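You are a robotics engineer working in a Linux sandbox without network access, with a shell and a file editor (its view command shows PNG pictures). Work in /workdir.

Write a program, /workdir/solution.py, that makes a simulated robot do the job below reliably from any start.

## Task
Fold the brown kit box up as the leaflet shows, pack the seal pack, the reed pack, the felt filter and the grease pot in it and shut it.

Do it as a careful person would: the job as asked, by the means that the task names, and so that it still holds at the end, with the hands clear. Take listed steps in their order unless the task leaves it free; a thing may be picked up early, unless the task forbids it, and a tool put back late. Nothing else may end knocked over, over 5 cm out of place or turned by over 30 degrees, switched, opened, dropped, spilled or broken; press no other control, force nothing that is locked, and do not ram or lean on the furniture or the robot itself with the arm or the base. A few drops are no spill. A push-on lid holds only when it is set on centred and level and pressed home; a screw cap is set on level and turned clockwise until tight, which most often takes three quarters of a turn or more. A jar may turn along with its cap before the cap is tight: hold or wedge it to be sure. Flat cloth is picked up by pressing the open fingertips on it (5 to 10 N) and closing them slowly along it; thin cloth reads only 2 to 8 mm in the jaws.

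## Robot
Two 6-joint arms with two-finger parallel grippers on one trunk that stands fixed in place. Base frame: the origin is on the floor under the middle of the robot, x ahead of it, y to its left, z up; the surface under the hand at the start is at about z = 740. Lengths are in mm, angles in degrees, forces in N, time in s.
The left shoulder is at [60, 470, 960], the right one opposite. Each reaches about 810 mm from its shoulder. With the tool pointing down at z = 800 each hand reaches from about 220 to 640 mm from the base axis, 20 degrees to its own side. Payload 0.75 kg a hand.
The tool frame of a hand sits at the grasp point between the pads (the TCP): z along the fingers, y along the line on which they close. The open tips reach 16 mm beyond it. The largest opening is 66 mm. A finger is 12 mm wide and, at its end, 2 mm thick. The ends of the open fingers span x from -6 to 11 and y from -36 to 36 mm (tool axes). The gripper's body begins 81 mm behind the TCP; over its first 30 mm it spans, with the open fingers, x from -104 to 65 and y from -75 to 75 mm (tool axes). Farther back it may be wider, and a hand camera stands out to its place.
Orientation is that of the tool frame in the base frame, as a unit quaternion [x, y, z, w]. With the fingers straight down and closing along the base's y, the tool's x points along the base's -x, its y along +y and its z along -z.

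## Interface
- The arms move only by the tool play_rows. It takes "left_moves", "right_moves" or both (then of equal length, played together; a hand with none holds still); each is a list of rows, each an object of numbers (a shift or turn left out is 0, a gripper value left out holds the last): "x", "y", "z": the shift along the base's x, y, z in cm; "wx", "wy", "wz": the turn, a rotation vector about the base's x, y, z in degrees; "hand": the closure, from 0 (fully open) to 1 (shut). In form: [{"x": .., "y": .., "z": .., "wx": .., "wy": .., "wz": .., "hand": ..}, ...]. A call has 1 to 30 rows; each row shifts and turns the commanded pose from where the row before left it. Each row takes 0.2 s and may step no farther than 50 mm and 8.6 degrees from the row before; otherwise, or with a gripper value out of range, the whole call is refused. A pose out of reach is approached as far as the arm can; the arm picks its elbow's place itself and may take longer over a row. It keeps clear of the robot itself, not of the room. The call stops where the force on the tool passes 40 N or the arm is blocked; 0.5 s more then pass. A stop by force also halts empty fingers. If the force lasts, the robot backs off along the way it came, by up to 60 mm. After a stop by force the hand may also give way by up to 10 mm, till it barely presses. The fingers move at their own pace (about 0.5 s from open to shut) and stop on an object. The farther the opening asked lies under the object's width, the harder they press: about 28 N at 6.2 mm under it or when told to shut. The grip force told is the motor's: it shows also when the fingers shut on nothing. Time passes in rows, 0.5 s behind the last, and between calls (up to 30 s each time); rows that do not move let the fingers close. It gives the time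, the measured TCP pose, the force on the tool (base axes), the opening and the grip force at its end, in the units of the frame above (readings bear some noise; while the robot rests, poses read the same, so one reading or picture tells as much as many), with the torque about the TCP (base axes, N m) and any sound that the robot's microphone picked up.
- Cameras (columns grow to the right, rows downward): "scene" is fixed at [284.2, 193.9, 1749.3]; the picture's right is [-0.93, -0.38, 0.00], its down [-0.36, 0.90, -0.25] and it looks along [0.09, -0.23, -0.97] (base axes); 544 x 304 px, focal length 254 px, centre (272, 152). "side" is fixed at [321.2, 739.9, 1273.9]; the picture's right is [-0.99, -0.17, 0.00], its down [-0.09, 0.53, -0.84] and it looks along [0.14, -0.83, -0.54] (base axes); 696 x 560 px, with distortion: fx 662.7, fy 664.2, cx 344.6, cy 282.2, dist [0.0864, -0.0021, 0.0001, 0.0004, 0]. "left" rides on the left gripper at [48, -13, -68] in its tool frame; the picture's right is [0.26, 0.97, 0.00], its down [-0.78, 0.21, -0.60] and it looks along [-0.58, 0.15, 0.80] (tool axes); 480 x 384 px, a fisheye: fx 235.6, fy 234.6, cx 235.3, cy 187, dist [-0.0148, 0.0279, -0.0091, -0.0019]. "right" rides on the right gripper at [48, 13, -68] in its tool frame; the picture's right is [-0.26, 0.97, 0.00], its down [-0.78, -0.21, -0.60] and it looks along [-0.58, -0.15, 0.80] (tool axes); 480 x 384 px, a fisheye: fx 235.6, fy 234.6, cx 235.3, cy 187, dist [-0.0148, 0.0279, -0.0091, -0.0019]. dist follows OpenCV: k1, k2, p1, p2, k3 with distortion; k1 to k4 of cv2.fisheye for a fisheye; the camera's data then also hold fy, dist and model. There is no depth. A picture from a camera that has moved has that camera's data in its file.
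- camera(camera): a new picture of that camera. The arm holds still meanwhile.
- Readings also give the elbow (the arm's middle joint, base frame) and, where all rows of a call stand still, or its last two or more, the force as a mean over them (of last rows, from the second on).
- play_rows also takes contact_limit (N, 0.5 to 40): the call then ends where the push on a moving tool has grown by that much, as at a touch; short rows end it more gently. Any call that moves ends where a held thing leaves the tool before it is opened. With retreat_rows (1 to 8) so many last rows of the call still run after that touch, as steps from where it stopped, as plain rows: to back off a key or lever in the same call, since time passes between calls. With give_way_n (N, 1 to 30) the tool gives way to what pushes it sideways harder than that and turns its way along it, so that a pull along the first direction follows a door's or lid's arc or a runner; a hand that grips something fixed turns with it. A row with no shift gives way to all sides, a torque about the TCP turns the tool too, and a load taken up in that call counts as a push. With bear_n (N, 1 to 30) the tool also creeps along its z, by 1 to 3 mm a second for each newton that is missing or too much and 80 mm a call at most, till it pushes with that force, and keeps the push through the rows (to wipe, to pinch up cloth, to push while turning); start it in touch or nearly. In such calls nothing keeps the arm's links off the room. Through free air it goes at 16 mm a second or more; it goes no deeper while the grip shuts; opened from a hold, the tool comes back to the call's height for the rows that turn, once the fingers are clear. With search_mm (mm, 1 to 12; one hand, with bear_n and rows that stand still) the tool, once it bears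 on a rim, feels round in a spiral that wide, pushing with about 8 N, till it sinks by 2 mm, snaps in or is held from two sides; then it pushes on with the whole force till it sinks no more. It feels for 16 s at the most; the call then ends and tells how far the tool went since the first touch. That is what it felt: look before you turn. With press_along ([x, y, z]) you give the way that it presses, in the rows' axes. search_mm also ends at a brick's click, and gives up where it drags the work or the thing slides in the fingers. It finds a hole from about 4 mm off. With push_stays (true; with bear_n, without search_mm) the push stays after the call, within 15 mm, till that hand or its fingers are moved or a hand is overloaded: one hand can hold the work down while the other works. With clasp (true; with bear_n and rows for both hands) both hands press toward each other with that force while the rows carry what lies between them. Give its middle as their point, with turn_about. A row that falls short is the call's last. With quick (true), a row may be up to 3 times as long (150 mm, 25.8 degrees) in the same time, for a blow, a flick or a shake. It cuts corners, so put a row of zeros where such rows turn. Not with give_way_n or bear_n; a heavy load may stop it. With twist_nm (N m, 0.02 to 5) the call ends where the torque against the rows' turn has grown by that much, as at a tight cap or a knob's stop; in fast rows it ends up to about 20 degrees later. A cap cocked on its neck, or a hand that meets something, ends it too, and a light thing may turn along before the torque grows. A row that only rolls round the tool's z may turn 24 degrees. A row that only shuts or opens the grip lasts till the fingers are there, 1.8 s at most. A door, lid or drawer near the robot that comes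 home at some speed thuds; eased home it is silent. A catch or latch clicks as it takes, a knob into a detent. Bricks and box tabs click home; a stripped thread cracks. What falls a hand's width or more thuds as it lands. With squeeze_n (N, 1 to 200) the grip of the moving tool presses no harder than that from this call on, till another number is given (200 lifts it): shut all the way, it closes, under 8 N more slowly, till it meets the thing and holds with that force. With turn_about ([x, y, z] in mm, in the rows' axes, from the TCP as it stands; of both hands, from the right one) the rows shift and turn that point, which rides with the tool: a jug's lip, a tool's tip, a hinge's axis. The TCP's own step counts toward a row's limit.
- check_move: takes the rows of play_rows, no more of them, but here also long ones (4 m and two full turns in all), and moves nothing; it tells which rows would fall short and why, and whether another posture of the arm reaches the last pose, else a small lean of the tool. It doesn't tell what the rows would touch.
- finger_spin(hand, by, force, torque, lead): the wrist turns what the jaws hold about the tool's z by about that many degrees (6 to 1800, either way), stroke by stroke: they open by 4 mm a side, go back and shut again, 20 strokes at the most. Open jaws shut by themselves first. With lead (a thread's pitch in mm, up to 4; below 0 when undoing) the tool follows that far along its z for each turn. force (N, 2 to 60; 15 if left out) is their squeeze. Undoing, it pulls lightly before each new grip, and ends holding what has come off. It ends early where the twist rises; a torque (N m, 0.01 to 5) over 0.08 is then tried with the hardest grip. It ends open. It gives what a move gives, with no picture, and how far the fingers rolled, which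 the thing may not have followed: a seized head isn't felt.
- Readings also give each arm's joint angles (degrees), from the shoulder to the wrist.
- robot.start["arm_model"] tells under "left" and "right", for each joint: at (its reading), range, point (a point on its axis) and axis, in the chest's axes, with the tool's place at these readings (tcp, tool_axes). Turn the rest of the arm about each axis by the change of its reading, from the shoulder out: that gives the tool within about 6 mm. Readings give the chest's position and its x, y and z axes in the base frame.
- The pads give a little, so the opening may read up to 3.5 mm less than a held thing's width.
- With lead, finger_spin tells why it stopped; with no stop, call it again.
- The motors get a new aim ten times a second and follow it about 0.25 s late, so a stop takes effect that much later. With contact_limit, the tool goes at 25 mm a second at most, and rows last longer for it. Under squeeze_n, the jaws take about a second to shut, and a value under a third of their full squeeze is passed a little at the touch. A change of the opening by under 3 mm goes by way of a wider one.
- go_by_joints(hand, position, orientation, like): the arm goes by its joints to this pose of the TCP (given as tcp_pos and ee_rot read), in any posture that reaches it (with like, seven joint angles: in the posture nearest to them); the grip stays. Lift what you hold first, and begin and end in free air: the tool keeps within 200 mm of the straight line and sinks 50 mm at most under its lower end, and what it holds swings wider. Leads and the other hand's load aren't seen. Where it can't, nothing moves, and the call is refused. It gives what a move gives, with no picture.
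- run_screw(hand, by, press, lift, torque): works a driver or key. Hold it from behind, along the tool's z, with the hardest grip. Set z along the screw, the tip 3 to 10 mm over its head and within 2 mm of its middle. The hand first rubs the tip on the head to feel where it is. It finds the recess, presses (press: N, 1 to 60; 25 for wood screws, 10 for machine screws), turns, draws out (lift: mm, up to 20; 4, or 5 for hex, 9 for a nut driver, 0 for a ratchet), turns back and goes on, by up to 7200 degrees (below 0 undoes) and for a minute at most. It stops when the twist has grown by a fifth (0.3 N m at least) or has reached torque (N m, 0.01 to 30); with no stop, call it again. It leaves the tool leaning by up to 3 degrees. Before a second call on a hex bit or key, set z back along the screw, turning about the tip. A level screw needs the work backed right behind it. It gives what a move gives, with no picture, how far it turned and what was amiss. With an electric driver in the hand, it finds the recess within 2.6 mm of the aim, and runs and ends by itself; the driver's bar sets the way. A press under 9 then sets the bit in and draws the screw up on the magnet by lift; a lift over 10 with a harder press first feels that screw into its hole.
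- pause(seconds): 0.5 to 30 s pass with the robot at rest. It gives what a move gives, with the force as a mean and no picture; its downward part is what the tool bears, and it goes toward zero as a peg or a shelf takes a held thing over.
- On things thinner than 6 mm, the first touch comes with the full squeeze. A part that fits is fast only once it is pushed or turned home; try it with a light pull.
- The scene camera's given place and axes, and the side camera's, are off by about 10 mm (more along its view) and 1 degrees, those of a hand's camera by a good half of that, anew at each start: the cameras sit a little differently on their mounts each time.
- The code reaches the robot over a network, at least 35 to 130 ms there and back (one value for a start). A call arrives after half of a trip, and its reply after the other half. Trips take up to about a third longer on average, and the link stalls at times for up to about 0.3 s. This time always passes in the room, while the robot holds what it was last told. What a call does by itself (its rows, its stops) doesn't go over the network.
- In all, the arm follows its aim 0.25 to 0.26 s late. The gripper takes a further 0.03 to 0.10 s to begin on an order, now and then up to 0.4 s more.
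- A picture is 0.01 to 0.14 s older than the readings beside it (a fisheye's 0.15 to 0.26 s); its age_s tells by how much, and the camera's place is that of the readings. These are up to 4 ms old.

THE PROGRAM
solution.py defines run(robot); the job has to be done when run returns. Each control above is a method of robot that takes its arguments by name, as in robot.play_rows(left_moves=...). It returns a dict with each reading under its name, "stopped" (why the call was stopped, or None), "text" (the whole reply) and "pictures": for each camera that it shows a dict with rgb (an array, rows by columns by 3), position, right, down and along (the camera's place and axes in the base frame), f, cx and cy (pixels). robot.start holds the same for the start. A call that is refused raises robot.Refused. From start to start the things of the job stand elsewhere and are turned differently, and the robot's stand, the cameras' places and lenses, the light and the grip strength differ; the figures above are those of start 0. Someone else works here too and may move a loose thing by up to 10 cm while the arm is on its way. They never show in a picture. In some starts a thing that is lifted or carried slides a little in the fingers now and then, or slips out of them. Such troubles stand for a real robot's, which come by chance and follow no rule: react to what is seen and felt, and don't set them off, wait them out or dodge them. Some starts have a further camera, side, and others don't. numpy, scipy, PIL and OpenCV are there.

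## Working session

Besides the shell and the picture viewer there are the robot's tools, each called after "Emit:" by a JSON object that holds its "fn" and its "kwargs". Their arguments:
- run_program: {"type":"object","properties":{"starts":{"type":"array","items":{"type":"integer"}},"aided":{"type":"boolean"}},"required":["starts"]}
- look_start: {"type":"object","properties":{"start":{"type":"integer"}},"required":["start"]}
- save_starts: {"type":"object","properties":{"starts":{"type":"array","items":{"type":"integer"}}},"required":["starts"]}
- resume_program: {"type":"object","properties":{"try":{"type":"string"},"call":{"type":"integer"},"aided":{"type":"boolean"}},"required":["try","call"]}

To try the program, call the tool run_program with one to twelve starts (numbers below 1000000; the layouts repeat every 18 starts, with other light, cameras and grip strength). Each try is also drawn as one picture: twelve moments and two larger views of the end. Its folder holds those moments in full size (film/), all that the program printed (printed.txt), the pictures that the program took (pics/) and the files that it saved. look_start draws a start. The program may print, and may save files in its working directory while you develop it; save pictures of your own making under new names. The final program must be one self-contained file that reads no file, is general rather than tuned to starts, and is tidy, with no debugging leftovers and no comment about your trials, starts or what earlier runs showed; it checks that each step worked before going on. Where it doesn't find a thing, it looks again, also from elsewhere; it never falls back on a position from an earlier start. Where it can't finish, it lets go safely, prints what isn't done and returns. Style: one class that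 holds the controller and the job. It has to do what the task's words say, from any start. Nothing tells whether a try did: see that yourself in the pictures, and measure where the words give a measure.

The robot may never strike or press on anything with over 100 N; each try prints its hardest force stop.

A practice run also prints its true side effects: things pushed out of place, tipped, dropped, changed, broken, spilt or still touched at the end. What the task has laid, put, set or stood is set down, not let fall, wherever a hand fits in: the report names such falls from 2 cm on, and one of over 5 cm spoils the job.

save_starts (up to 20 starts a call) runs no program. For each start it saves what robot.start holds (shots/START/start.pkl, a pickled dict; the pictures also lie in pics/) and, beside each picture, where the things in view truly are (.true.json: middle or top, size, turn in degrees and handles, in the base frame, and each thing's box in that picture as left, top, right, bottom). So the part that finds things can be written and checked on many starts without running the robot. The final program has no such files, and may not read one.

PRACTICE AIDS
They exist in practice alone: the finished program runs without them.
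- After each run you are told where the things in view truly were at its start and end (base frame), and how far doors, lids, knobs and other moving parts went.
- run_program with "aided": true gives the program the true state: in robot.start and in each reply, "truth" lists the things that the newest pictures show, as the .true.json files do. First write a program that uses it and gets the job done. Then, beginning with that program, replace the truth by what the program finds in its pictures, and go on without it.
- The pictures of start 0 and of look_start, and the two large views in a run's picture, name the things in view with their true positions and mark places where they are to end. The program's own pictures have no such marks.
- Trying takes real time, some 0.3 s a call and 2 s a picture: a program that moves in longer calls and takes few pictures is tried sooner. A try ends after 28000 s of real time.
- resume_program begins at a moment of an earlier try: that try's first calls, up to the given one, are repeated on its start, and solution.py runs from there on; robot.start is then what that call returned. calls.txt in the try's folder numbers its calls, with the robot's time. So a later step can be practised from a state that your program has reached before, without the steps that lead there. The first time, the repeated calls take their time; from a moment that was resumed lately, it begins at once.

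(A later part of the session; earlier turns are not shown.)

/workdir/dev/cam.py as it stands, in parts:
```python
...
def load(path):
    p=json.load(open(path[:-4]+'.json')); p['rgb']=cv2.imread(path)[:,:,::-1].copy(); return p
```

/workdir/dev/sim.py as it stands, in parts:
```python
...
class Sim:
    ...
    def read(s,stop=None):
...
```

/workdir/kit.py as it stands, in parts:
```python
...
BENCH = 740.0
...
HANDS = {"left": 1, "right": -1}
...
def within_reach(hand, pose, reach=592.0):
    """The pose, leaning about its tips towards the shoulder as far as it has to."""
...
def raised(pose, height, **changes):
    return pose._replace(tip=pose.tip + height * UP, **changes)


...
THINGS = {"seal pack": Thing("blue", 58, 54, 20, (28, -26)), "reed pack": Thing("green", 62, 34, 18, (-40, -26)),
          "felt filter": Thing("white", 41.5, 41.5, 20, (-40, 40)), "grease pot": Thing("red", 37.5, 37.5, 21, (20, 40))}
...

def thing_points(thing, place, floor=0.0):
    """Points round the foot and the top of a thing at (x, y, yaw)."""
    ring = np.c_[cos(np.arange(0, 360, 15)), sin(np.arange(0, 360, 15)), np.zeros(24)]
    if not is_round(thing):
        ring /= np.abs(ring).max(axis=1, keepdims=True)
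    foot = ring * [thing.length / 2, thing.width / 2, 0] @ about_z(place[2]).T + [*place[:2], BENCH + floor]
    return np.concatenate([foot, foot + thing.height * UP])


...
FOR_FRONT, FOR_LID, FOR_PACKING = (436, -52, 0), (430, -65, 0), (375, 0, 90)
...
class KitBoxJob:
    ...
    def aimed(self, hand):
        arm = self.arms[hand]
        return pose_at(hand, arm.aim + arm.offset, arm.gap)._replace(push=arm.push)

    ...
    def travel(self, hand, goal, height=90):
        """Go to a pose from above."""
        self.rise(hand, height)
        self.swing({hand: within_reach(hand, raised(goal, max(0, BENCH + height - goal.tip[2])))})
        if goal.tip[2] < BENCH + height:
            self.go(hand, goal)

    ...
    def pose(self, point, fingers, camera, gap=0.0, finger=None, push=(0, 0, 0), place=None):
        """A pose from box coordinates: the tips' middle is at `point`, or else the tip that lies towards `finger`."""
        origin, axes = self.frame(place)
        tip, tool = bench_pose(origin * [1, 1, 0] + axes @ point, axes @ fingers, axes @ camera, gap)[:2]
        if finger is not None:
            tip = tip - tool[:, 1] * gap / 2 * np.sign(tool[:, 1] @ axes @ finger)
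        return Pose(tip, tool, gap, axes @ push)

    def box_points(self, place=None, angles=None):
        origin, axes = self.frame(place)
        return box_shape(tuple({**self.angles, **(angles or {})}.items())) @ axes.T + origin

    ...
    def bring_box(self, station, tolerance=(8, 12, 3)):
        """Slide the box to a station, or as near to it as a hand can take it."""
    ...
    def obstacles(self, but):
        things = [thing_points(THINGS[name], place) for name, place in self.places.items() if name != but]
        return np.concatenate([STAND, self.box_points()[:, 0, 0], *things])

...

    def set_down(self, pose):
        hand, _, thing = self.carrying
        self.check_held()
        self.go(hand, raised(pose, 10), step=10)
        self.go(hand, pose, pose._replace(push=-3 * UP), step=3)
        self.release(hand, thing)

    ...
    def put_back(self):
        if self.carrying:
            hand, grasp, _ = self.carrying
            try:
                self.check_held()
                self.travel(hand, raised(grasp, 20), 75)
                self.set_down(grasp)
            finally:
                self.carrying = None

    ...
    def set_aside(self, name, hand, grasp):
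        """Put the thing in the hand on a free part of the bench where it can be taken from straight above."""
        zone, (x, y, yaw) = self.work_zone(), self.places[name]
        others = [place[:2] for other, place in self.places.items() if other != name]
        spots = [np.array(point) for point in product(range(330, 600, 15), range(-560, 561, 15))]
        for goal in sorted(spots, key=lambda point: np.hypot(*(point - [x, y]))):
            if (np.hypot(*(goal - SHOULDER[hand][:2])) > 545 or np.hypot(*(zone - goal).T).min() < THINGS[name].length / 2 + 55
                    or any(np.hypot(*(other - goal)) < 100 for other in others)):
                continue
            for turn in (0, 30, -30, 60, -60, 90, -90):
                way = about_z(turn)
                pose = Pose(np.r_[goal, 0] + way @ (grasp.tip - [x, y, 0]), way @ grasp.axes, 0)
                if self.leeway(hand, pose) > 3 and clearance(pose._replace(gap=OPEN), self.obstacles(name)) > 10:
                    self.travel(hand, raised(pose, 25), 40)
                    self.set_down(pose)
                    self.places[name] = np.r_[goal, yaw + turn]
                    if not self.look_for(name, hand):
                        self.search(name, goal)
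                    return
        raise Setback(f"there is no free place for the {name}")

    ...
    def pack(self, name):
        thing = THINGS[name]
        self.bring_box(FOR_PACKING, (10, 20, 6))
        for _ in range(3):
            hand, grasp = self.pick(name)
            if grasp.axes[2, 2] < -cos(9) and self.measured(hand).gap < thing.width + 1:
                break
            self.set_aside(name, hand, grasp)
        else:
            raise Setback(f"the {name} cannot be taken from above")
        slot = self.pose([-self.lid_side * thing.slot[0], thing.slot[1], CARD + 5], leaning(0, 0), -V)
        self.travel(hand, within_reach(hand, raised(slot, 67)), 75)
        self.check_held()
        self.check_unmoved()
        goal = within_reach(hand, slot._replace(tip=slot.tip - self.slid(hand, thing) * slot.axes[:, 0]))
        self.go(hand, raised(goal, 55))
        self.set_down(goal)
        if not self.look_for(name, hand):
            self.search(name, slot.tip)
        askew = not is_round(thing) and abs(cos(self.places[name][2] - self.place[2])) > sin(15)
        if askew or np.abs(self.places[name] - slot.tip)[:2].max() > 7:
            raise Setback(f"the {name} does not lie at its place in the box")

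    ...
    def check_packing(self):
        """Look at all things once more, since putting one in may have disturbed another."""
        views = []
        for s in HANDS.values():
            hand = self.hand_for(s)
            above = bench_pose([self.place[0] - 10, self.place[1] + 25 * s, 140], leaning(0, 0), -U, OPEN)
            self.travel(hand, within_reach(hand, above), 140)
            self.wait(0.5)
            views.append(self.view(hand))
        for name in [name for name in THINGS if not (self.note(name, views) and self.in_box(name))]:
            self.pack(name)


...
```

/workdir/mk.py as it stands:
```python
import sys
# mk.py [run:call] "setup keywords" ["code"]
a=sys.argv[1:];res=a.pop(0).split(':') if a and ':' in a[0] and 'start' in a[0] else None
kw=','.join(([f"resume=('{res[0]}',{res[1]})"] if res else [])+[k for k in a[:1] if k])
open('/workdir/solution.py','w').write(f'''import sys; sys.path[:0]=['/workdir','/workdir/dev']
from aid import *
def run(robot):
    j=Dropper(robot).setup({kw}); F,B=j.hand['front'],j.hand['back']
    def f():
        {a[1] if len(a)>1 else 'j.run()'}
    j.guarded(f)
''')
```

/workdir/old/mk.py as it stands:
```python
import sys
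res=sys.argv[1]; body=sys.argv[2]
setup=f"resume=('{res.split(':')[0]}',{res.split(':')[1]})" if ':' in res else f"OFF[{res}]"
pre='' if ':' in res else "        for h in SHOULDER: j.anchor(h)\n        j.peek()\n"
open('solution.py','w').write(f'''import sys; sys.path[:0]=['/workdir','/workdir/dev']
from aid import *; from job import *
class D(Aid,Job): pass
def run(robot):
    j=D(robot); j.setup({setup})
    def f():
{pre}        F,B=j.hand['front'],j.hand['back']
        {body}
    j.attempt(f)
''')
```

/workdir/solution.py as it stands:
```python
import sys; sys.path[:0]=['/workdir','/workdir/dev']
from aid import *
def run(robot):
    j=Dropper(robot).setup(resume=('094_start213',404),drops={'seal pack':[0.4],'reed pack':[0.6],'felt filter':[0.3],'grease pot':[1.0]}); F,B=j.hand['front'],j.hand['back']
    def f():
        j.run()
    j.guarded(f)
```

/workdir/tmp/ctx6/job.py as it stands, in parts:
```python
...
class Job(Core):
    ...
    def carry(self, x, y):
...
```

View /workdir/runs/102_start213/film.png

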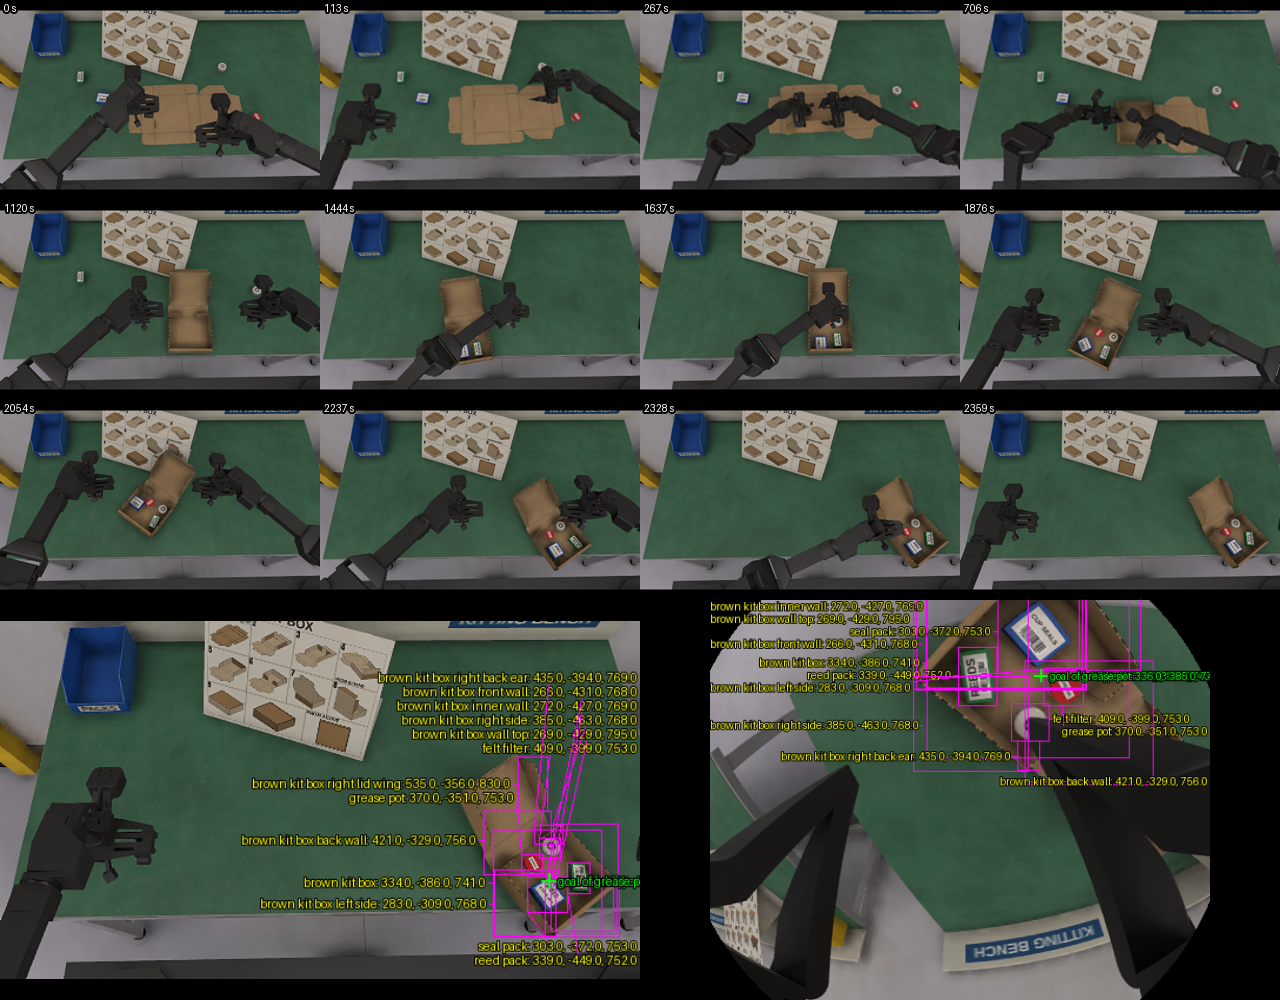

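```bash
cd /workdir && ./S 102 213 . 150 | tail -n +111 | grep -vE 'jump.*(seal|reed|felt)' | head -120; ./T 102 213 623 662 '^#|\*\*'
```

```text
 thing 746 grease pot [403.5 43.5 0 ] [ 8.5 6.5 -83 ] [13 0]
 thing 749 grease pot [403.5 42 0 ] [ 8.5 5 -83 ] [13 0]
 > jump 754 check_unmoved:798 grease pot [395 37 -97 13 0] [409 12 -17 79 5]
 slid 2
 thing 762 grease pot [420 21 0] [ 9 8 16] [13 0]
@17 #762 1645s check the packing
 thing 772 seal pack [333 39.5 181 ] [7 6.5 1 ] [13 0]
 thing 772 reed pack [347.5 -35.5 0 ] [7.5 5.5 0 ] [12 0]
 thing 772 felt filter [432 -45 0] [ 9 6 12] [13 0]
 thing 772 grease pot [422 20.5 0 ] [11 7.5 16 ] [13 0]
 thing 780 seal pack [336 39.5 92 ] [ 10 6.5 -88 ] [13 0]
 thing 783 seal pack [337.5 40 91 ] [ 11.5 7 -89 ] [13 0]
 > jump 794 look_for:1135 brown kit box [369 -6 -90 1 0] [ 333 177 -113 1 0]
 > jump 794 look_for:1135 grease pot [411 13 -16 13 0] [379 176 -39 13 0]
 thing 794 seal pack [323.5 239 0 ] [4.5 7 1 ] [13 0]
 thing 797 seal pack [324.5 238 0 ] [5.5 6 1 ] [13 0]
@ at check_packing:1326 pack:1295 check_unmoved:802 # 802
@ PRINT Trying to check the packing: the box has been moved
@ box [338 195 66] [5.1 6.5 0.5]
@17 #815 1736s check the packing
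 thing 825 seal pack [327.5 244 2 ] [4.5 8 1 ] [13 0]
 thing 825 reed pack [300.5 170.5 -22 ] [5.5 5.5 1 ] [12 0]
 thing 825 felt filter [371.5 131.5 0 ] [ 7.5 6.5 34 ] [13 0]
 thing 825 grease pot [386.5 196 0 ] [ 7.5 7 39 ] [13 0]
 > jump 842 look_at_box:772 brown kit box [ 333 189 -114 1 0] [370 -7 -90 1 0]
 > jump 842 look_at_box:772 grease pot [379 189 -39 13 0] [413 12 -16 13 0]
@ box [377 -1 90] [7.5 6.3 0.2]
 thing 849 seal pack [352 4 0] [ 10 -27 -25] [13 0]
 thing 852 seal pack [350 39 24] [ 8 8 -1] [13 0]
 thing 855 seal pack [348.5 37.5 26 ] [6.5 6.5 1 ] [13 0]
 thing 858 seal pack [348.5 38.5 26 ] [6.5 7.5 1 ] [13 0]
 > jump 869 look_for:1135 brown kit box [370 -7 -90 1 0] [ 332 216 -115 1 0]
 > jump 869 look_for:1135 grease pot [413 12 -16 13 0] [378 210 -40 13 0]
 thing 869 seal pack [327 282 25] [3 7 0] [13 0]
 thing 872 seal pack [328.5 281 26 ] [4.5 6 1 ] [13 0]
@ at check_packing:1326 pack:1295 check_unmoved:802 # 877
@ PRINT Trying to check the packing: the box has been moved
@ box [333 228 64] [4.5 5.7 0.7]
@17 #891 1876s check the packing
 thing 902 seal pack [329 284 26] [6 8 0] [13 0]
 thing 902 reed pack [295 194 -21] [6 6 1] [12 0]
 thing 902 felt filter [362.5 157.5 0 ] [ 8.5 6.5 37 ] [13 0]
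 thing 902 grease pot [381.5 223 0 ] [ 7.5 8 41 ] [13 0]
 > jump 919 look_at_box:772 brown kit box [ 328 222 -117 1 0] [371 -6 -90 1 0]
 > jump 919 look_at_box:772 grease pot [374 215 -41 13 0] [415 9 -14 13 0]
@ box [378 0 91] [6.9 6.2 0.7]
 thing 926 seal pack NONE [13 0]
 thing 930 seal pack NONE [13 0]
 thing 933 seal pack NONE [13 0]
 thing 936 seal pack NONE [13 0]
 thing 939 seal pack [350.5 45.5 53 ] [8.5 5.5 1 ] [13 0]
 thing 944 seal pack [348.5 47 53 ] [6.5 7 1 ] [13 0]
 thing 949 seal pack [349.5 47 53 ] [7.5 7 1 ] [13 0]
 thing 952 seal pack [349 47 52] [7 7 0] [13 0]
 > jump 963 look_for:1135 brown kit box [371 -6 -90 1 0] [ 473 183 -128 1 0]
 > jump 963 look_for:1135 grease pot [415 9 -14 13 0] [516 167 -52 13 0]
 thing 963 seal pack [522.5 234.5 53 ] [4.5 8.5 1 ] [13 0]
 thing 966 seal pack [523 235 53] [5 9 1] [13 0]
@ at check_packing:1326 pack:1295 check_unmoved:802 # 971
@ PRINT Trying to check the packing: the box has been moved
@ box [479 192 52] [4.5 8.2 0.5]
@17 #985 2054s check the packing
 thing 996 seal pack [523.5 235.5 54 ] [5.5 9.5 1 ] [13 0]
 thing 996 reed pack [430 154 -22] [5 7 3] [12 0]
 thing 996 felt filter [490 115 0] [ 6 8 49] [13 0]
 thing 996 grease pot [525 177 0] [ 9 11 51] [13 0]
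 > jump 1012 look_at_box:772 brown kit box [ 474 184 -128 1 0] [370 -7 -91 1 0]
 > jump 1012 look_at_box:772 grease pot [516 166 -51 13 0] [414 4 -13 13 0]
@ box [378 -0 90] [7.5 6.9 1 ]
 thing 1019 seal pack NONE [13 0]
 thing 1023 seal pack NONE [13 0]
 thing 1026 seal pack NONE [13 0]
 thing 1029 seal pack [387 60 92] [8 6 2] [13 0]
 thing 1033 seal pack [386.5 59 90 ] [7.5 5 0 ] [13 0]
 thing 1036 seal pack [386.5 56 1 ] [ 7.5 2 -89 ] [13 0]
 slid 5
 thing 1049 seal pack [351.5 28 180 ] [6.5 6 2 ] [13 0]
 thing 1052 reed pack [360 -65 16] [7 1 3] [12 0]
 thing 1058 reed pack [361 -60 14] [8 6 1] [12 0]
 thing 1061 reed pack [361.5 -60 14 ] [8.5 6 1 ] [12 0]
 thing 1064 reed pack [361.5 -60.5 14 ] [8.5 5.5 1 ] [12 0]
 > jump 1075 look_for:1135 brown kit box [369 -6 -90 1 0] [ 325 -226 -58 1 0]
 > jump 1075 look_for:1135 grease pot [414 5 -13 13 0] [ 357 -184 17 13 0]
 thing 1075 reed pack [ 333 -292.5 37 ] [10 4.5 2 ] [12 0]
 thing 1078 reed pack [ 337.5 -293 35 ] [12.5 5 0 ] [15 7]
 range right [ 32.5 17.4 124.8 -2.2 35.8 -0.7] [ 32.8 22.6 125.1 -2.2 40.9 0 ]
 ** ['FORCE right
@ at check_packing:1326 pack:1286 pick:1207 go:589 move:586 play:571 # 1079
@ PRINT Trying to check the packing: a move was stopped: FORCE right
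@ box [ 337 -218 123] [10.2 5.6 0.5]
@17 #1089 2237s check the packing
 thing 1099 seal pack [ 299.5 -198 27 ] [8.5 4 0 ] [13 0]
 thing 1099 reed pack [ 336 -293 37] [12 3 2] [12 0]
 thing 1099 felt filter [ 411 -234.5 0 ] [ 11 4.5 -20 ] [13 0]
 thing 1099 grease pot [ 372 -178.5 0 ] [ 13 5.5 -17 ] [13 0]
 thing 1103 reed pack [ 335 -292 37] [11 4 2] [12 0]
 thing 1106 reed pack [ 335 -292.5 36 ] [11 3.5 1 ] [12 0]
 > jump 1117 look_for:1135 brown kit box [ 327 -224 -58 1 0] [ 331 -375 -58 1 0]
 > jump 1117 look_for:1135 grease pot [ 359 -184 17 13 0] [ 367 -338 18 13 0]
 thing 1117 reed pack [ 346 -433.5 -6 ] [12 3.5 1 ] [12 0]
 thing 1121 reed pack [ 347 -433 -7] [13 4 0] [12 0]
 thing 1124 reed pack [ 347 -433.5 -6 ] [12 4.5 1 ] [13 2]
 range right [ 7.1 12.6 133.5 -2.2 31.2 15.7] [ 7.2 18.3 133.9 -2.2 37.3 16.2]
 ** ['FORCE right
@ at check_packing:1326 pack:1286 pick:1207 go:589 move:586 play:571 # 1125
@ PRINT Trying to check the packing: a move was stopped: FORCE right
@ box [ 347 -381 125] [12.6 5.5 0.6]
@17 #1136 2313s check the packing
 range left [-71.2 36.3 11.5 -6.8 1.4 -95.2] [-60 83.3 52.7 21.3 81.6 -58.8]
 !! J5 travel:633 left 1
@ at check_packing:1322 travel:633 swing:604 play:551 # 1137
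@ PRINT Trying to check the packing: the left arm cannot reach
@ box [ 346 -381 124] [11.5 5 0.5]
@17 #1142 2320s check the packing
 range left [-71.3 49.9 11.5 -6 1.4 -95.3] [-66.1 83.3 37.1 21.3 52.9 -65.6]
 !! J5 travel:633 left 1
@ at check_packing:1322 travel:633 swing:604 play:551 # 1143
@ PRINT Trying to check the packing: the left arm cannot reach
@ box [ 346 -381 125] [11.6 4.6 0.5]
@17 #1148 2328s check the packing
#624 travel:633 B [-470 -30 219] e [0 0.6 -0.8] f [0 -9 -2] g66.0
#626 travel:633 F [27 39 220] e [0.9 -1 0 ] f [14 -11 -4] g66.0
#627 travel:635 F [26 38 96] e [-0.4 -2.7 -1.6] f [10 -6 2] g66.0
#630 pick:1200 F [19 38 50] e [-2 -2.1 1.2] f [-14 12 -4] g66.0
#633 pick:1207 F [19 40 15] e [-0.7 -1 0.9] f [-1 2 3] g66.0
#634 pick:1209 F [19 40 14] e [-0.8 -0.8 0.6] f [6 -5 4] g36.3
#635 rise:626 F [19 42 38] e [-1.6 1.2 -1.9] f [0 0 -6] g36.3
#636 travel:633 F [217 -35 41] e [-2.5 0.4 1.1] f [-7 7 -4] g36.3
#637 travel:635 F [217 -35 41] e [-2.5 0.3 2.1] f [-5 4 4] g36.3
#638 set_down:1224 F [214 -33 35] e [-5.6 3 10.8] f [0 -6 21] g36.3
#639 set_down:1225 F [210 -29 30] e [-9.4 6.7 16.4] f [-3 -2 27] g36.3
#640 release:1230 F [215 -33 18] e [-4.5 2.2 4.3] f [-3 -1 12] g46.8
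#641 rise:626 F [220 -33 92] e [0.6 2.8 1.6] f [-0 0 -6] g47.1
#644 pick:1200 F [220 -32 41] e [-0.2 1.6 1.1] f [5 -7 2] g66.0
#647 pick:1207 F [218 -33 8] e [-2.4 0.7 3 ] f [-3 1 8] g65.4
#648 pick:1209 F [219 -33 6] e [-1.9 0.1 1 ] f [-1 1 9] g34.5
#649 rise:626 F [218 -31 73] e [-2.8 2.1 -1.8] f [-0 -0 -8] g34.5
#650 travel:633 F [19 41 75] e [-1 0.7 0 ] f [14 -12 0] g34.5
#652 travel:633 F [38 15 74] e [-0.8 -0.7 -1.4] f [-8 6 -4] g34.5
#653 travel:635 F [39 15 25] e [-0.2 -0.7 -0 ] f [-2 0 2] g34.5
#654 set_down:1224 F [39 16 16] e [-0.1 -0 1.3] f [-2 0 4] g34.5
#655 set_down:1225 F [40 16 6] e [1 -0.3 1 ] f [-0 1 9] g34.5
#656 release:1230 F [41 15 4] e [1.9 -1.1 -0.9] f [2 -2 3] g47.4
#657 rise:626 F [38 18 89] e [-1.1 2.2 -0.5] f [-0 -0 -5] g47.4
#658 let_go:496 F [38 20 119] e [-0.7 3.6 -1.2] f [-0 -1 -6] g47.4
#659 rise:626 F [40 19 208] e [1.1 3 -0.6] f [-1 2 -5] g47.4
#660 look_at_box:769 F [188 25 220] e [-1.9 -0.3 -0.2] f [-3 8 1] g0.0
#660 look_at_box:769 B [-176 -35 220] e [-0.6 -1.3 0.3] f [-13 -11 -5] g0.0
```

```bash
cd /workdir && ./T 102 213 693 700 '^#|\*\*'; ./T 102 213 719 726 '^#|\*\*';  ./T 102 213 746 753 '^#|\*\*'; ls runs/102_start213/pics | tr '\n' ' ' | cut -c1-1500; sed -n 168,197p kit.py; cat > tmp/ctx13/h.py <<'E'
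import sys,pickle; sys.path[:0]=['/workdir','/workdir/dev']
from aid import *
S=pickle.load(open('/workdir/runs/102_start213/snaps.pkl','rb'))
for n in (633,697,698,723,724,750):
    if n not in S: continue
    j=object.__new__(KitBoxJob); j.__dict__.update(S[n])
    h=min(HANDS,key=lambda h:j.aimed(h).tip[2]); a=j.aimed(h)
    print(n,h,a.tip,'y',a.axes[:,1]*100,'z',a.axes[:,2]*100,a.gap,{k:v[:2] for k,v in j.places.items()})
E
python3 tmp/ctx13/h.py
```

```text
#694 pick:1200 F [38 22 43] e [-2.5 2.1 0.1] f [13 -10 1] g66.0
#697 pick:1207 F [38 24 23] e [-1.7 2.6 14.8] f [3 0 24] g66.0
#698 pick:1209 F [39 21 7] e [-0.7 -0.2 -0.5] f [-1 0 3] g0.0
#699 release:1230 F [40 20 5] e [0.2 -0.8 -2.9] f [-5 4 3] g47.1
#700 rise:626 F [36 22 90] e [-3.1 0.8 -0.4] f [-1 0 -6] g47.1
#720 pick:1200 B [-2 37 46] e [0.9 -0.3 -0.4] f [4 3 4] g66.0
#723 pick:1207 B [0 39 26] e [2.3 2.5 14.9] f [-5 -4 19] g66.0
#724 pick:1209 B [2 41 23] e [4 4.6 12.5] f [3 3 14] g0.0
#725 release:1230 B [2 40 20] e [4 3.6 9.5] f [-0 2 12] g46.8
#726 rise:626 B [-2 36 92] e [-0.1 -0.7 1.5] f [-1 -1 -5] g47.1
#747 pick:1200 F [42 27 46] e [-0.2 0.7 -0.1] f [-14 10 -4] g66.0
#750 pick:1207 F [43 28 13] e [1.6 1 1.8] f [1 -1 5] g65.7
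#751 pick:1209 F [43 27 11] e [1.5 0.7 0.4] f [2 -2 7] g36.6
#752 rise:626 F [40 28 74] e [-0.8 1.7 -0.8] f [0 0 -5] g36.6
#753 travel:633 F [19 40 77] e [-0.7 -0.4 1.8] f [14 -11 -0] g36.6
1002_left.json 1002_left.png 1005_left.json 1005_left.png 1016_left.json 1016_left.png 1019_left.json 1019_left.png 1024_scene.json 1024_scene.png 1036_scene.json 1036_scene.png 1037_left.json 1037_left.png 1038_right.json 1038_right.png 1043_left.json 1043_left.png 1049_right.json 1049_right.png 1055_scene.json 1055_scene.png 1065_scene.json 1065_scene.png 1066_left.json 1066_left.png 1067_right.json 1067_right.png 1072_left.json 1072_left.png 1076_left.json 1076_left.png 1079_left.json 1079_left.png 1082_left.json 1082_left.png 1086_left.json 1086_left.png 1089_left.json 1089_left.png 1094_scene.json 1094_scene.png 1095_left.json 1095_left.png 1102_left.json 1102_left.png 1105_left.json 1105_left.png 1111_right.json 1111_right.png 1114_right.json 1114_right.png 1117_right.json 1117_right.png 1128_right.json 1128_right.png 1131_right.json 1131_right.png 1140_scene.json 1140_scene.png 1141_left.json 1141_left.png 1142_right.json 1142_right.png 1146_left.json 1146_left.png 1152_right.json 1152_right.png 1156_right.json 1156_right.png 1159_right.json 1159_right.png 1170_right.json 1170_right.png 1174_right.json 1174_right.png 1177_right.json 1177_right.png 1187_scene.json 1187_scene.png 1188_left.json 1188_left.png 1189_right.json 1189_right.png 1193_scene.json 1193_scene.png 1194_left.json 1194_left.png 1195_right.json 1195_right.png 1199_scene.json 1199_scene.png 1200_left.json 1200_left.png 1201_right.json 1201_right.png 1205_scene.json 1205_scene.png 1206_left.json 1206_lef
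def blank():
    def strip(half, near, far, far_half=None):
        return [(-half, near), (half, near), (far_half or half, far), (-(far_half or half), far)]

    inner = [(89.5, -141.2), (86, -193.5), (65, -193.5), (65, -196), (35, -196), (35, -193.5)]
    inner += [(-u, v) for u, v in inner[::-1]]
    panels = {
        "base": (None, (0, 0), (0, 1), strip(91.5, -81.5, 81.5)),
        "front wall": ("base", (0, -81.5), (0, -1), strip(91.5, -81.5, -134.6)),
        "wall top": ("front wall", (0, -134.6), (0, -1), strip(89.5, -134.6, -141.2)),
        "inner wall": ("wall top", (0, -141.2), (0, -1), inner),
        "back wall": ("base", (0, 81.5), (0, 1), strip(91.5, 81.5, 134.7)),
        "lid": ("back wall", (0, 134.7), (0, 1), strip(87, 134.7, 287.7)),
        "flap": ("lid", (0, 287.7), (0, 1), strip(82, 287.7, 333, 70)),
    }
    ear = [(93.5, 78.2), (143, 78.2), (143, 118), (133.5, 138.2), (93.5, 138.2)]
    wing = [(87, 281), (87, 140), (105, 149), (120, 167), (132, 190), (132, 264)]
    side = [(91.5, -78.2), (91.5, 78.2), (144.5, 78.2), (144.5, -78.2)]
    for name, s in SIDES.items():
        panels[f"{name} side"] = ("base", (91.5 * s, 0), (s, 0), np.multiply(side, (s, 1)))
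        panels[f"{name} wing"] = ("lid", (87 * s, 0), (s, 0), np.multiply(wing, (s, 1)))
        for end, t in ENDS.items():
            panels[f"{name} {end} ear"] = (f"{name} side", (0, 78.2 * t), (0, t), np.multiply(ear, (s, t)))
    return {name: Panel(parent, np.array([*hinge, CARD / 2]), np.array([*out, 0.0]), np.array(outline, float))
            for name, (parent, hinge, out, outline) in panels.items()}


SIDES, ENDS = {"far": 1, "near": -1}, {"front": -1, "back": 1}
PANELS = blank()

633 left [418.5  19.5 753.7] y [ -0.   98.5 -17.4] z [  0.  -17.4 -98.5] 66.0 {'seal pack': array([353.5,  28.5]), 'reed pack': array([350., -39.]), 'felt filter': array([419. , -40.5]), 'grease pot': array([418.5,  19.5])}
697 left [397.5  40.  748. ] y [86.6 50.   0. ] z [  -0.   -0. -100.] 66.0 {'seal pack': array([353.5,  28.5]), 'reed pack': array([350., -39.]), 'felt filter': array([419. , -40.5]), 'grease pot': array([397.5,  40. ])}
698 left [397.5  40.  748. ] y [86.6 50.   0. ] z [  -0.   -0. -100.] 0 {'seal pack': array([353.5,  28.5]), 'reed pack': array([350., -39.]), 'felt filter': array([419. , -40.5]), 'grease pot': array([397.5,  40. ])}
723 right [413.6  -1.5 750.9] y [ 0.  99.6  8.7] z [ -6.9   8.7 -99.4] 66.0 {'seal pack': array([353.5,  28.5]), 'reed pack': array([350., -39.]), 'felt filter': array([419. , -40.5]), 'grease pot': array([414. ,  -1.5])}
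724 right [413.6  -1.5 750.9] y [ 0.  99.6  8.7] z [ -6.9   8.7 -99.4] 0 {'seal pack': array([353.5,  28.5]), 'reed pack': array([350., -39.]), 'felt filter': array([419. , -40.5]), 'grease pot': array([414. ,  -1.5])}
750 left [403.5  42.  750.9] y [98.1 17.3  8.7] z [  8.6   1.5 -99.6] 66.0 {'seal pack': array([353.5,  28.5]), 'reed pack': array([350., -39.]), 'felt filter': array([419. , -40.5]), 'grease pot': array([403.5,  42. ])}
```

```bash
cd /workdir && python3 - <<'E'
s=open('kit.py').read()
def r(a,b):
    global s
    assert s.count(a)==1,a
    s=s.replace(a,b)
r('''def thing_points(thing, place, floor=0.0):
    """Points round the foot and the top of a thing at (x, y, yaw)."""''','''def thing_points(thing, place, floor=0.0, scale=1.0):
    """Points round the foot and the top of a thing at (x, y, yaw); with a scale under 1 they lie farther in."""''')
r('''    foot = ring * [thing.length / 2''','''    foot = scale * ring * [thing.length / 2''')
r('''        things = [thing_points(THINGS[name], place) for name, place in self.places.items() if name != but]
''','''        things = [thing_points(THINGS[name], place, scale=scale)
                  for name, place in self.places.items() if name != but for scale in (0.25, 0.5, 0.75, 1)]
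''')
r('''    def set_down(self, pose):
''','''    def carry(self, pose):
        """Take the thing in the hand to a pose, no higher than it has to go to pass over the box."""
        hand, box = self.carrying[0], self.box_points()[:, 0, 0]
        way = np.linspace(self.aimed(hand).tip, pose.tip, 30)
        under = np.linalg.norm(box[:, :2] - way[:, None, :2], axis=2).min(axis=0) < 50
        self.travel(hand, pose, max(40, box[under, 2].max(initial=BENCH) - BENCH + 20))

    def set_down(self, pose):
''')
r("self.travel(hand, raised(grasp, 20), 75)","self.carry(raised(grasp, 20))")
r("self.travel(hand, raised(pose, 25), 40)","self.carry(raised(pose, 25))")
r("self.travel(hand, within_reach(hand, raised(slot, 67)), 75)","self.carry(within_reach(hand, raised(slot, 67)))")
r('''disturbed another."""
        views = []
''','''disturbed another."""
        self.bring_box(FOR_PACKING, (10, 20, 6))
        views = []
''')
open('kit.py','w').write(s)
E
sed -n 226,246p kit.py
cat > tmp/ctx13/c.py <<'E'
import sys,pickle,glob; sys.path[:0]=['/workdir','/workdir/dev']
from aid import *
for f in sorted(glob.glob('runs/094_*/snaps.pkl')):
    S=pickle.load(open(f,'rb')); out=[]; ks=sorted(S); cur=None
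    for n in ks:
        j=object.__new__(KitBoxJob); j.__dict__.update(S[n])
        if j.carrying: cur=(j,j.carrying[0],j.carrying[1])
        elif cur:
            k,h,g=cur; cur=None; box=k.box_points()[:,0,0]
            way=np.linspace(g.tip,k.aimed(h).tip,30)
            d=np.linalg.norm(box[:,:2]-way[:,None,:2],axis=2).min(axis=0)
            out.append(f"{k.stepno}:{max(40,box[d<50,2].max(initial=BENCH)-BENCH+20):.0f}")
    print(f[9:18],*out)
E
python3 tmp/ctx13/c.py
```

```text
def rim(outline):
    """Points round a panel on both its faces, and beside each a second one a little farther round."""
    points = []
    for a, b in zip(outline, np.roll(outline, -1, axis=0)):
        for p in np.linspace(a, b, 1 + int(np.linalg.norm(b - a) / 6), endpoint=False):
            points.append([[[*(p + ahead * unit(b - a)), z] for ahead in (0, 1)] for z in (0, CARD)])
    return np.array(points)


RIMS = {name: rim(panel.outline) for name, panel in PANELS.items()}
RIM_ENDS = np.cumsum([len(points) for points in RIMS.values()])[:-1]


@lru_cache(64)
def box_shape(angles):
    frames = {name: folded(name, dict(angles)) for name in RIMS}
    return np.concatenate([RIMS[name] @ turn.T + shift for name, (turn, shift) in frames.items()])


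start104/ 1:40 1:40 1:40 13:75 14:76 15:75 16:75
start201/ 1:40 1:40 13:76 14:76 15:74 16:74
start206/ 1:40 1:40 1:40 13:76 14:76 15:75 16:75
start212/ 1:40 1:40 1:40 13:76 14:76 15:75 16:75
start213/ 1:40 1:40 13:76 14:76 15:75 16:75
start214/ 1:40 1:40 1:40 1:40 13:76 14:75 15:75 16:75
start215/ 1:40 1:40 1:40 13:75 14:76 15:75 16:75
start216/ 1:40 1:40 1:40 13:76 14:75 15:75 16:75
start217/ 1:40 1:40 1:40 13:76 14:76 15:75 16:75
start218/ 1:40 1:40 1:40 13:75 14:76 15:75 16:75
start219/ 1:40 1:40 13:75 14:76 15:75 16:75
start220/ 1:40 1:40 13:76 14:76 15:75 16:75
```

```bash
cd /workdir && python3 mk.py 094_start213:404 "drops={'seal pack':[0.87],'reed pack':[0.88],'felt filter':[0.92],'grease pot':[0.95]}"
```

```text
(no output)
```

Emit:
{"fn": "resume_program", "kwargs": {"try": "094_start213", "call": 404, "aided": true}}

```text
start 213: the program ran to its end; ended at 2236 s after 782 calls; force stops 0; side effects: kit filter was dropped, not set down; felt filter was let fall 6 cm into its place; picture: runs/103_start213/film.png
truly, at the start (base frame, mm): brown kit box middle [470.0, 70.0, 741.0], turned -178.0 degrees; seal pack middle [543.0, 387.0, 750.0], turned -98.0 degrees; brown kit box inside top [470.0, 68.0, 743.0], turned -178.0 degrees; reed pack middle [656.0, 502.0, 749.0], turned -177.0 degrees; felt filter middle [705.0, -194.0, 750.0], turned 151.0 degrees; grease pot middle [441.0, -320.0, 750.0], turned -157.0 degrees; brown kit box right back ear middle [355.0, -42.0, 741.0], turned to 0.0 degrees (shut 90.0, open 0.0); brown kit box right front ear middle [348.0, 173.0, 741.0], turned to -0.0 degrees (shut 90.0, open 0.0); brown kit box right side middle [351.0, 66.0, 741.0], turned to 0.0 degrees (shut 90.0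, open 0.0); brown kit box right lid wing middle [369.0, -148.0, 741.0], turned to 0.0 degrees (shut 90.0, open 0.0); brown kit box wall top middle [465.0, 208.0, 741.0], turned to -0.0 degrees (shut 90.0, open 0.0); brown kit box inner wall middle [464.0, 237.0, 741.0], turned to -0.0 degrees (shut 90.0, open 0.0); brown kit box front wall middle [466.0, 178.0, 741.0], turned to -0.0 degrees (shut 90.0, open 0.0); brown kit box back wall middle [473.0, -39.0, 741.0], turned to -0.0 degrees (shut 90.0, open 0.0); brown kit box lid middle [476.0, -142.0, 741.0], turned to 0.0 degrees (shut 90.0, open 0.0); brown kit box left front ear middle [584.0, 181.0, 741.0], turned to -0.0 degrees (shut 90.0, open 0.0)
truly, at the end (base frame, mm): brown kit box middle [280.0, -210.0, 741.0], turned -90.0 degrees; seal pack middle [256.0, -187.0, 753.0], turned 179.0 degrees; brown kit box inside top [282.0, -210.0, 743.0], turned -90.0 degrees; reed pack middle [254.0, -253.0, 752.0], turned 177.0 degrees; felt filter middle [336.0, -280.0, 753.0], turned 180.0 degrees; grease pot middle [499.0, -418.0, 750.0], turned -156.0 degrees; brown kit box right side middle [279.0, -302.0, 768.0], turned to 89.5 degrees (shut 90.0, open 0.0); brown kit box right lid wing middle [477.0, -297.0, 811.0], turned to 93.5 degrees (shut 90.0, open 0.0); brown kit box right back ear middle [361.0, -273.0, 768.0], turned to 83.0 degrees (shut 90.0, open 0.0); brown kit box right front ear middle [201.0, -272.0, 768.0], turned to 89.6 degrees (shut 90.0, open 0.0); brown kit box wall top middle [202.0, -209.0, 794.0], turned to 92.6 degrees (shut 90.0, open 0.0); brown kit box back wall middle [386.0, -211.0, 752.0], turned to 23.3 degrees (shut 90.0, open 0.0); brown kit box lid middle [482.0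, -211.0, 791.0], turned to -1.7 degrees (shut 90.0, open 0.0); brown kit box inner wall middle [205.0, -209.0, 768.0], turned to 86.6 degrees (shut 90.0, open 0.0); brown kit box front wall middle [198.0, -209.0, 768.0], turned to 89.5 degrees (shut 90.0, open 0.0); brown kit box lid flap middle [553.0, -212.0, 841.0], turned to 67.3 degrees (shut 90.0, open 0.0)
truly, parts that move: brown kit box right back ear turns from 90 (shut) to 0 (open) degrees: 0 at the start, 0 to 88.8 on the way, 83 at the end; brown kit box right front ear turns from 90 (shut) to 0 (open) degrees: -0 at the start, -0 to 89.6 on the way, 89.6 at the end; brown kit box right side turns from 90 (shut) to 0 (open) degrees: 0 at the start, 0 to 91.5 on the way, 89.5 at the end; brown kit box right lid wing turns from 90 (shut) to 0 (open) degrees: 0 at the start, 0 to 93.7 on the way, 93.5 at the end; brown kit box wall top turns from 90 (shut) to 0 (open) degrees: -0 at the start, -0 to 94.6 on the way, 92.6 at the end; brown kit box inner wall turns from 90 (shut) to 0 (open) degrees: -0 at the start, -0 to 86.6 on the way, 86.6 at the end; brown kit box front wall turns from 90 (shut) to 0 (open) degrees: -0 at the start, -0 to 89.8 on the way, 89.5 at the end; brown kit box back wall turns from 90 (shut) to 0 (open) degrees: -0 at the start, -0 to 40.3 on the way, 23.3 at the end
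```

```bash
cd /workdir; ./S 103 213 . 140 | grep -vE 'jump|letting go|practice|@ box' | head -120
```

```text
@13 #404 1050s pack the seal pack
 thing 425 seal pack [545.5 395 83 ] [2.5 8 1 ] [10 0]
 thing 428 seal pack [545.5 394.5 84 ] [2.5 7.5 2 ] [10 0]
@ DROP seal pack 0.87 [381.1 76.6 818.2] -> [ 386 11 -177 13 180]
@ at pack:1301 carry:1227 travel:633 swing:604 # 435
@13 #444 1121s pack the seal pack
 thing 449 seal pack NONE [ 13 180]
 thing 453 seal pack NONE [ 13 180]
 thing 456 seal pack NONE [ 13 180]
 thing 459 seal pack NONE [ 13 180]
 thing 462 seal pack NONE [ 13 180]
 thing 465 seal pack [400 -8 4] [ 14 -19 1] [ 13 180]
 thing 471 seal pack [394 17.5 5 ] [8 6.5 2 ] [ 13 180]
 thing 479 seal pack [394 18 4] [8 7 1] [ 13 180]
 thing 482 seal pack [394 18.5 4 ] [8 7.5 1 ] [ 13 180]
 slid -2
 thing 496 seal pack [352 29 0] [8 7 1] [ 13 180]
@14 #496 1208s pack the reed pack
 thing 499 reed pack [655.5 513 5 ] [-0.5 11 2 ] [9 0]
 thing 502 reed pack [656 513 4] [ 0 11 1] [9 0]
@ DROP reed pack 0.88 [391.9 30.8 817.7] -> [389 25 179 25 27]
@ at pack:1301 carry:1227 travel:633 swing:604 # 509
@14 #518 1240s pack the reed pack
 thing 523 reed pack NONE [25 27]
 thing 527 reed pack NONE [25 27]
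 thing 530 reed pack NONE [25 27]
 thing 533 reed pack NONE [25 27]
 thing 536 reed pack NONE [25 27]
 thing 539 reed pack NONE [25 27]
 thing 542 reed pack [402 19 24] [13 -6 25] [25 27]
 thing 546 reed pack [397 34 -3] [ 8 9 -2] [25 27]
 thing 549 reed pack [397 34 -4] [ 8 9 -3] [25 27]
 thing 552 reed pack [397 36 -6] [ 8 11 -5] [25 27]
 slid -5
 thing 566 reed pack [340.5 -37.5 -5 ] [9.5 6.5 0 ] [12 0]
@ at pack:1311 # 566
@ PRINT Trying to pack the reed pack: the reed pack does not lie at its place in the box
@14 #573 1322s pack the reed pack
 thing 578 reed pack [339 -39 -5] [8 5 0] [12 0]
 thing 581 reed pack [339.5 -39 -3 ] [8.5 5 2 ] [12 0]
 slid 1
 thing 595 reed pack [351.5 -38.5 -2 ] [7.5 6.5 1 ] [12 0]
@15 #595 1352s pack the felt filter
 thing 598 felt filter [ 584.5 -337 0 ] [10.5 8 0 ] [10 0]
 thing 601 felt filter [ 583.5 -336.5 0 ] [9.5 8.5 0 ] [10 0]
@ DROP felt filter 0.92 [430.6 -61.1 814 ] -> [424 -69 179 13 0]
@ at pack:1301 carry:1227 travel:633 swing:604 # 608
@15 #617 1382s pack the felt filter
 thing 622 felt filter NONE [13 0]
 thing 626 felt filter NONE [13 0]
 thing 629 felt filter NONE [13 0]
 thing 632 felt filter NONE [13 0]
 thing 635 felt filter NONE [13 0]
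 thing 638 felt filter NONE [13 0]
 thing 641 felt filter NONE [13 0]
 thing 645 felt filter NONE [13 0]
 thing 648 felt filter [432 -62.5 0 ] [8 6.5 1 ] [13 0]
 thing 652 felt filter [432 -62.5 0 ] [8 6.5 1 ] [13 0]
 thing 655 felt filter [433.5 -62.5 0 ] [8.5 5.5 1 ] [13 0]
 thing 659 felt filter [432.5 -60.5 0 ] [7.5 7.5 1 ] [13 0]
 thing 662 felt filter [433 -60.5 0 ] [8 7.5 1 ] [13 0]
 thing 673 felt filter [ 344.5 -272 0 ] [10.5 7 -2 ] [13 0]
 thing 676 felt filter [ 344.5 -273 0 ] [10.5 6 -2 ] [13 0]
 thing 687 felt filter [ 344 -277 0] [10 6 -3] [13 0]
 thing 690 felt filter [ 344.5 -276.5 0 ] [10.5 6.5 -3 ] [13 0]
 thing 701 felt filter [ 345 -276 0] [10 6 -4] [13 0]
@ at pack:1299 # 701
@ PRINT Trying to pack the felt filter: the felt filter cannot be taken from above
@15 #713 1536s pack the felt filter
 thing 718 felt filter [ 345.5 -277 0 ] [10.5 5 -4 ] [13 0]
 thing 721 felt filter [ 345 -277 0] [10 5 -4] [13 0]
 thing 732 felt filter [ 342.5 -273 0 ] [10.5 6 0 ] [13 0]
 thing 735 felt filter [ 342.5 -273.5 0 ] [10.5 5.5 0 ] [13 0]
 thing 746 felt filter [ 346.5 -274 0 ] [9.5 6 0 ] [13 0]
 thing 749 felt filter [ 347.5 -274.5 0 ] [10.5 5.5 0 ] [13 0]
 thing 760 felt filter [ 344.5 -272 0 ] [10.5 6 0 ] [13 0]
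@ at pack:1299 # 760
@ PRINT Trying to pack the felt filter: the felt filter cannot be taken from above
@15 #772 1622s pack the felt filter
 thing 777 felt filter [ 344.5 -273 0 ] [10.5 5 0 ] [13 0]
 thing 780 felt filter [ 344.5 -273 0 ] [10.5 5 0 ] [13 0]
 thing 791 felt filter [ 345.5 -273 0 ] [10.5 6 0 ] [13 0]
 thing 794 felt filter [ 344 -274 0] [9 5 0] [13 0]
 thing 805 felt filter [ 346 -274 0] [10 5 0] [13 0]
 thing 808 felt filter [ 347 -274 0] [11 5 0] [13 0]
 thing 819 felt filter [ 345 -273.5 0 ] [10 5.5 1 ] [13 0]
@ at pack:1299 # 819
@ PRINT Trying to pack the felt filter: the felt filter cannot be taken from above
@15 #831 1709s pack the felt filter
 thing 836 felt filter [ 345 -274 0] [10 5 1] [13 0]
 thing 839 felt filter [ 345 -273.5 0 ] [10 5.5 1 ] [13 0]
 thing 850 felt filter [ 345 -274 0] [10 6 0] [13 0]
 thing 853 felt filter [ 345.5 -274.5 0 ] [10.5 5.5 0 ] [13 0]
 thing 864 felt filter [ 346 -274 0] [10 6 0] [13 0]
 thing 867 felt filter [ 346 -274 0] [10 6 0] [13 0]
 thing 878 felt filter [ 345.5 -274 0 ] [9.5 5 0 ] [13 0]
@ at pack:1299 # 878
@ PRINT Trying to pack the felt filter: the felt filter cannot be taken from above
@15 #890 1796s pack the felt filter
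 thing 895 felt filter [ 345.5 -274 0 ] [9.5 5 0 ] [13 0]
 thing 898 felt filter [ 345.5 -274.5 0 ] [9.5 4.5 0 ] [13 0]
 thing 909 felt filter [ 345 -274 0] [10 5 0] [13 0]
 thing 912 felt filter [ 346 -274 0] [11 5 0] [13 0]
 thing 923 felt filter [ 342.5 -273.5 0 ] [10.5 6.5 0 ] [13 0]
 thing 926 felt filter [ 342.5 -274 0 ] [10.5 6 0 ] [13 0]
 thing 937 felt filter [ 344 -273.5 0 ] [10 5.5 0 ] [13 0]
@ at pack:1299 # 937
@ PRINT Trying to pack the felt filter: the felt filter cannot be taken from above
@15 #949 1883s pack the felt filter
 thing 954 felt filter [ 344 -274 0] [10 5 0] [13 0]
 thing 957 felt filter [ 344.5 -274 0 ] [10.5 5 0 ] [13 0]
 thing 968 felt filter [ 344 -273.5 0 ] [10 5.5 0 ] [13 0]
 thing 971 felt filter [ 345 -273.5 0 ] [11 5.5 0 ] [13 0]
 thing 982 felt filter [ 342 -276 0] [9 6 0] [13 0]
 thing 985 felt filter [ 343 -276 0] [10 6 0] [13 0]
 thing 996 felt filter [ 342.5 -273.5 0 ] [10.5 5.5 0 ] [13 0]
@ at pack:1299 # 996
@ PRINT Trying to pack the felt filter: the felt filter cannot be taken from above
@15 #1008 1970s pack the felt filter
 thing 1013 felt filter [ 342 -274 0] [10 5 0] [13 0]
```

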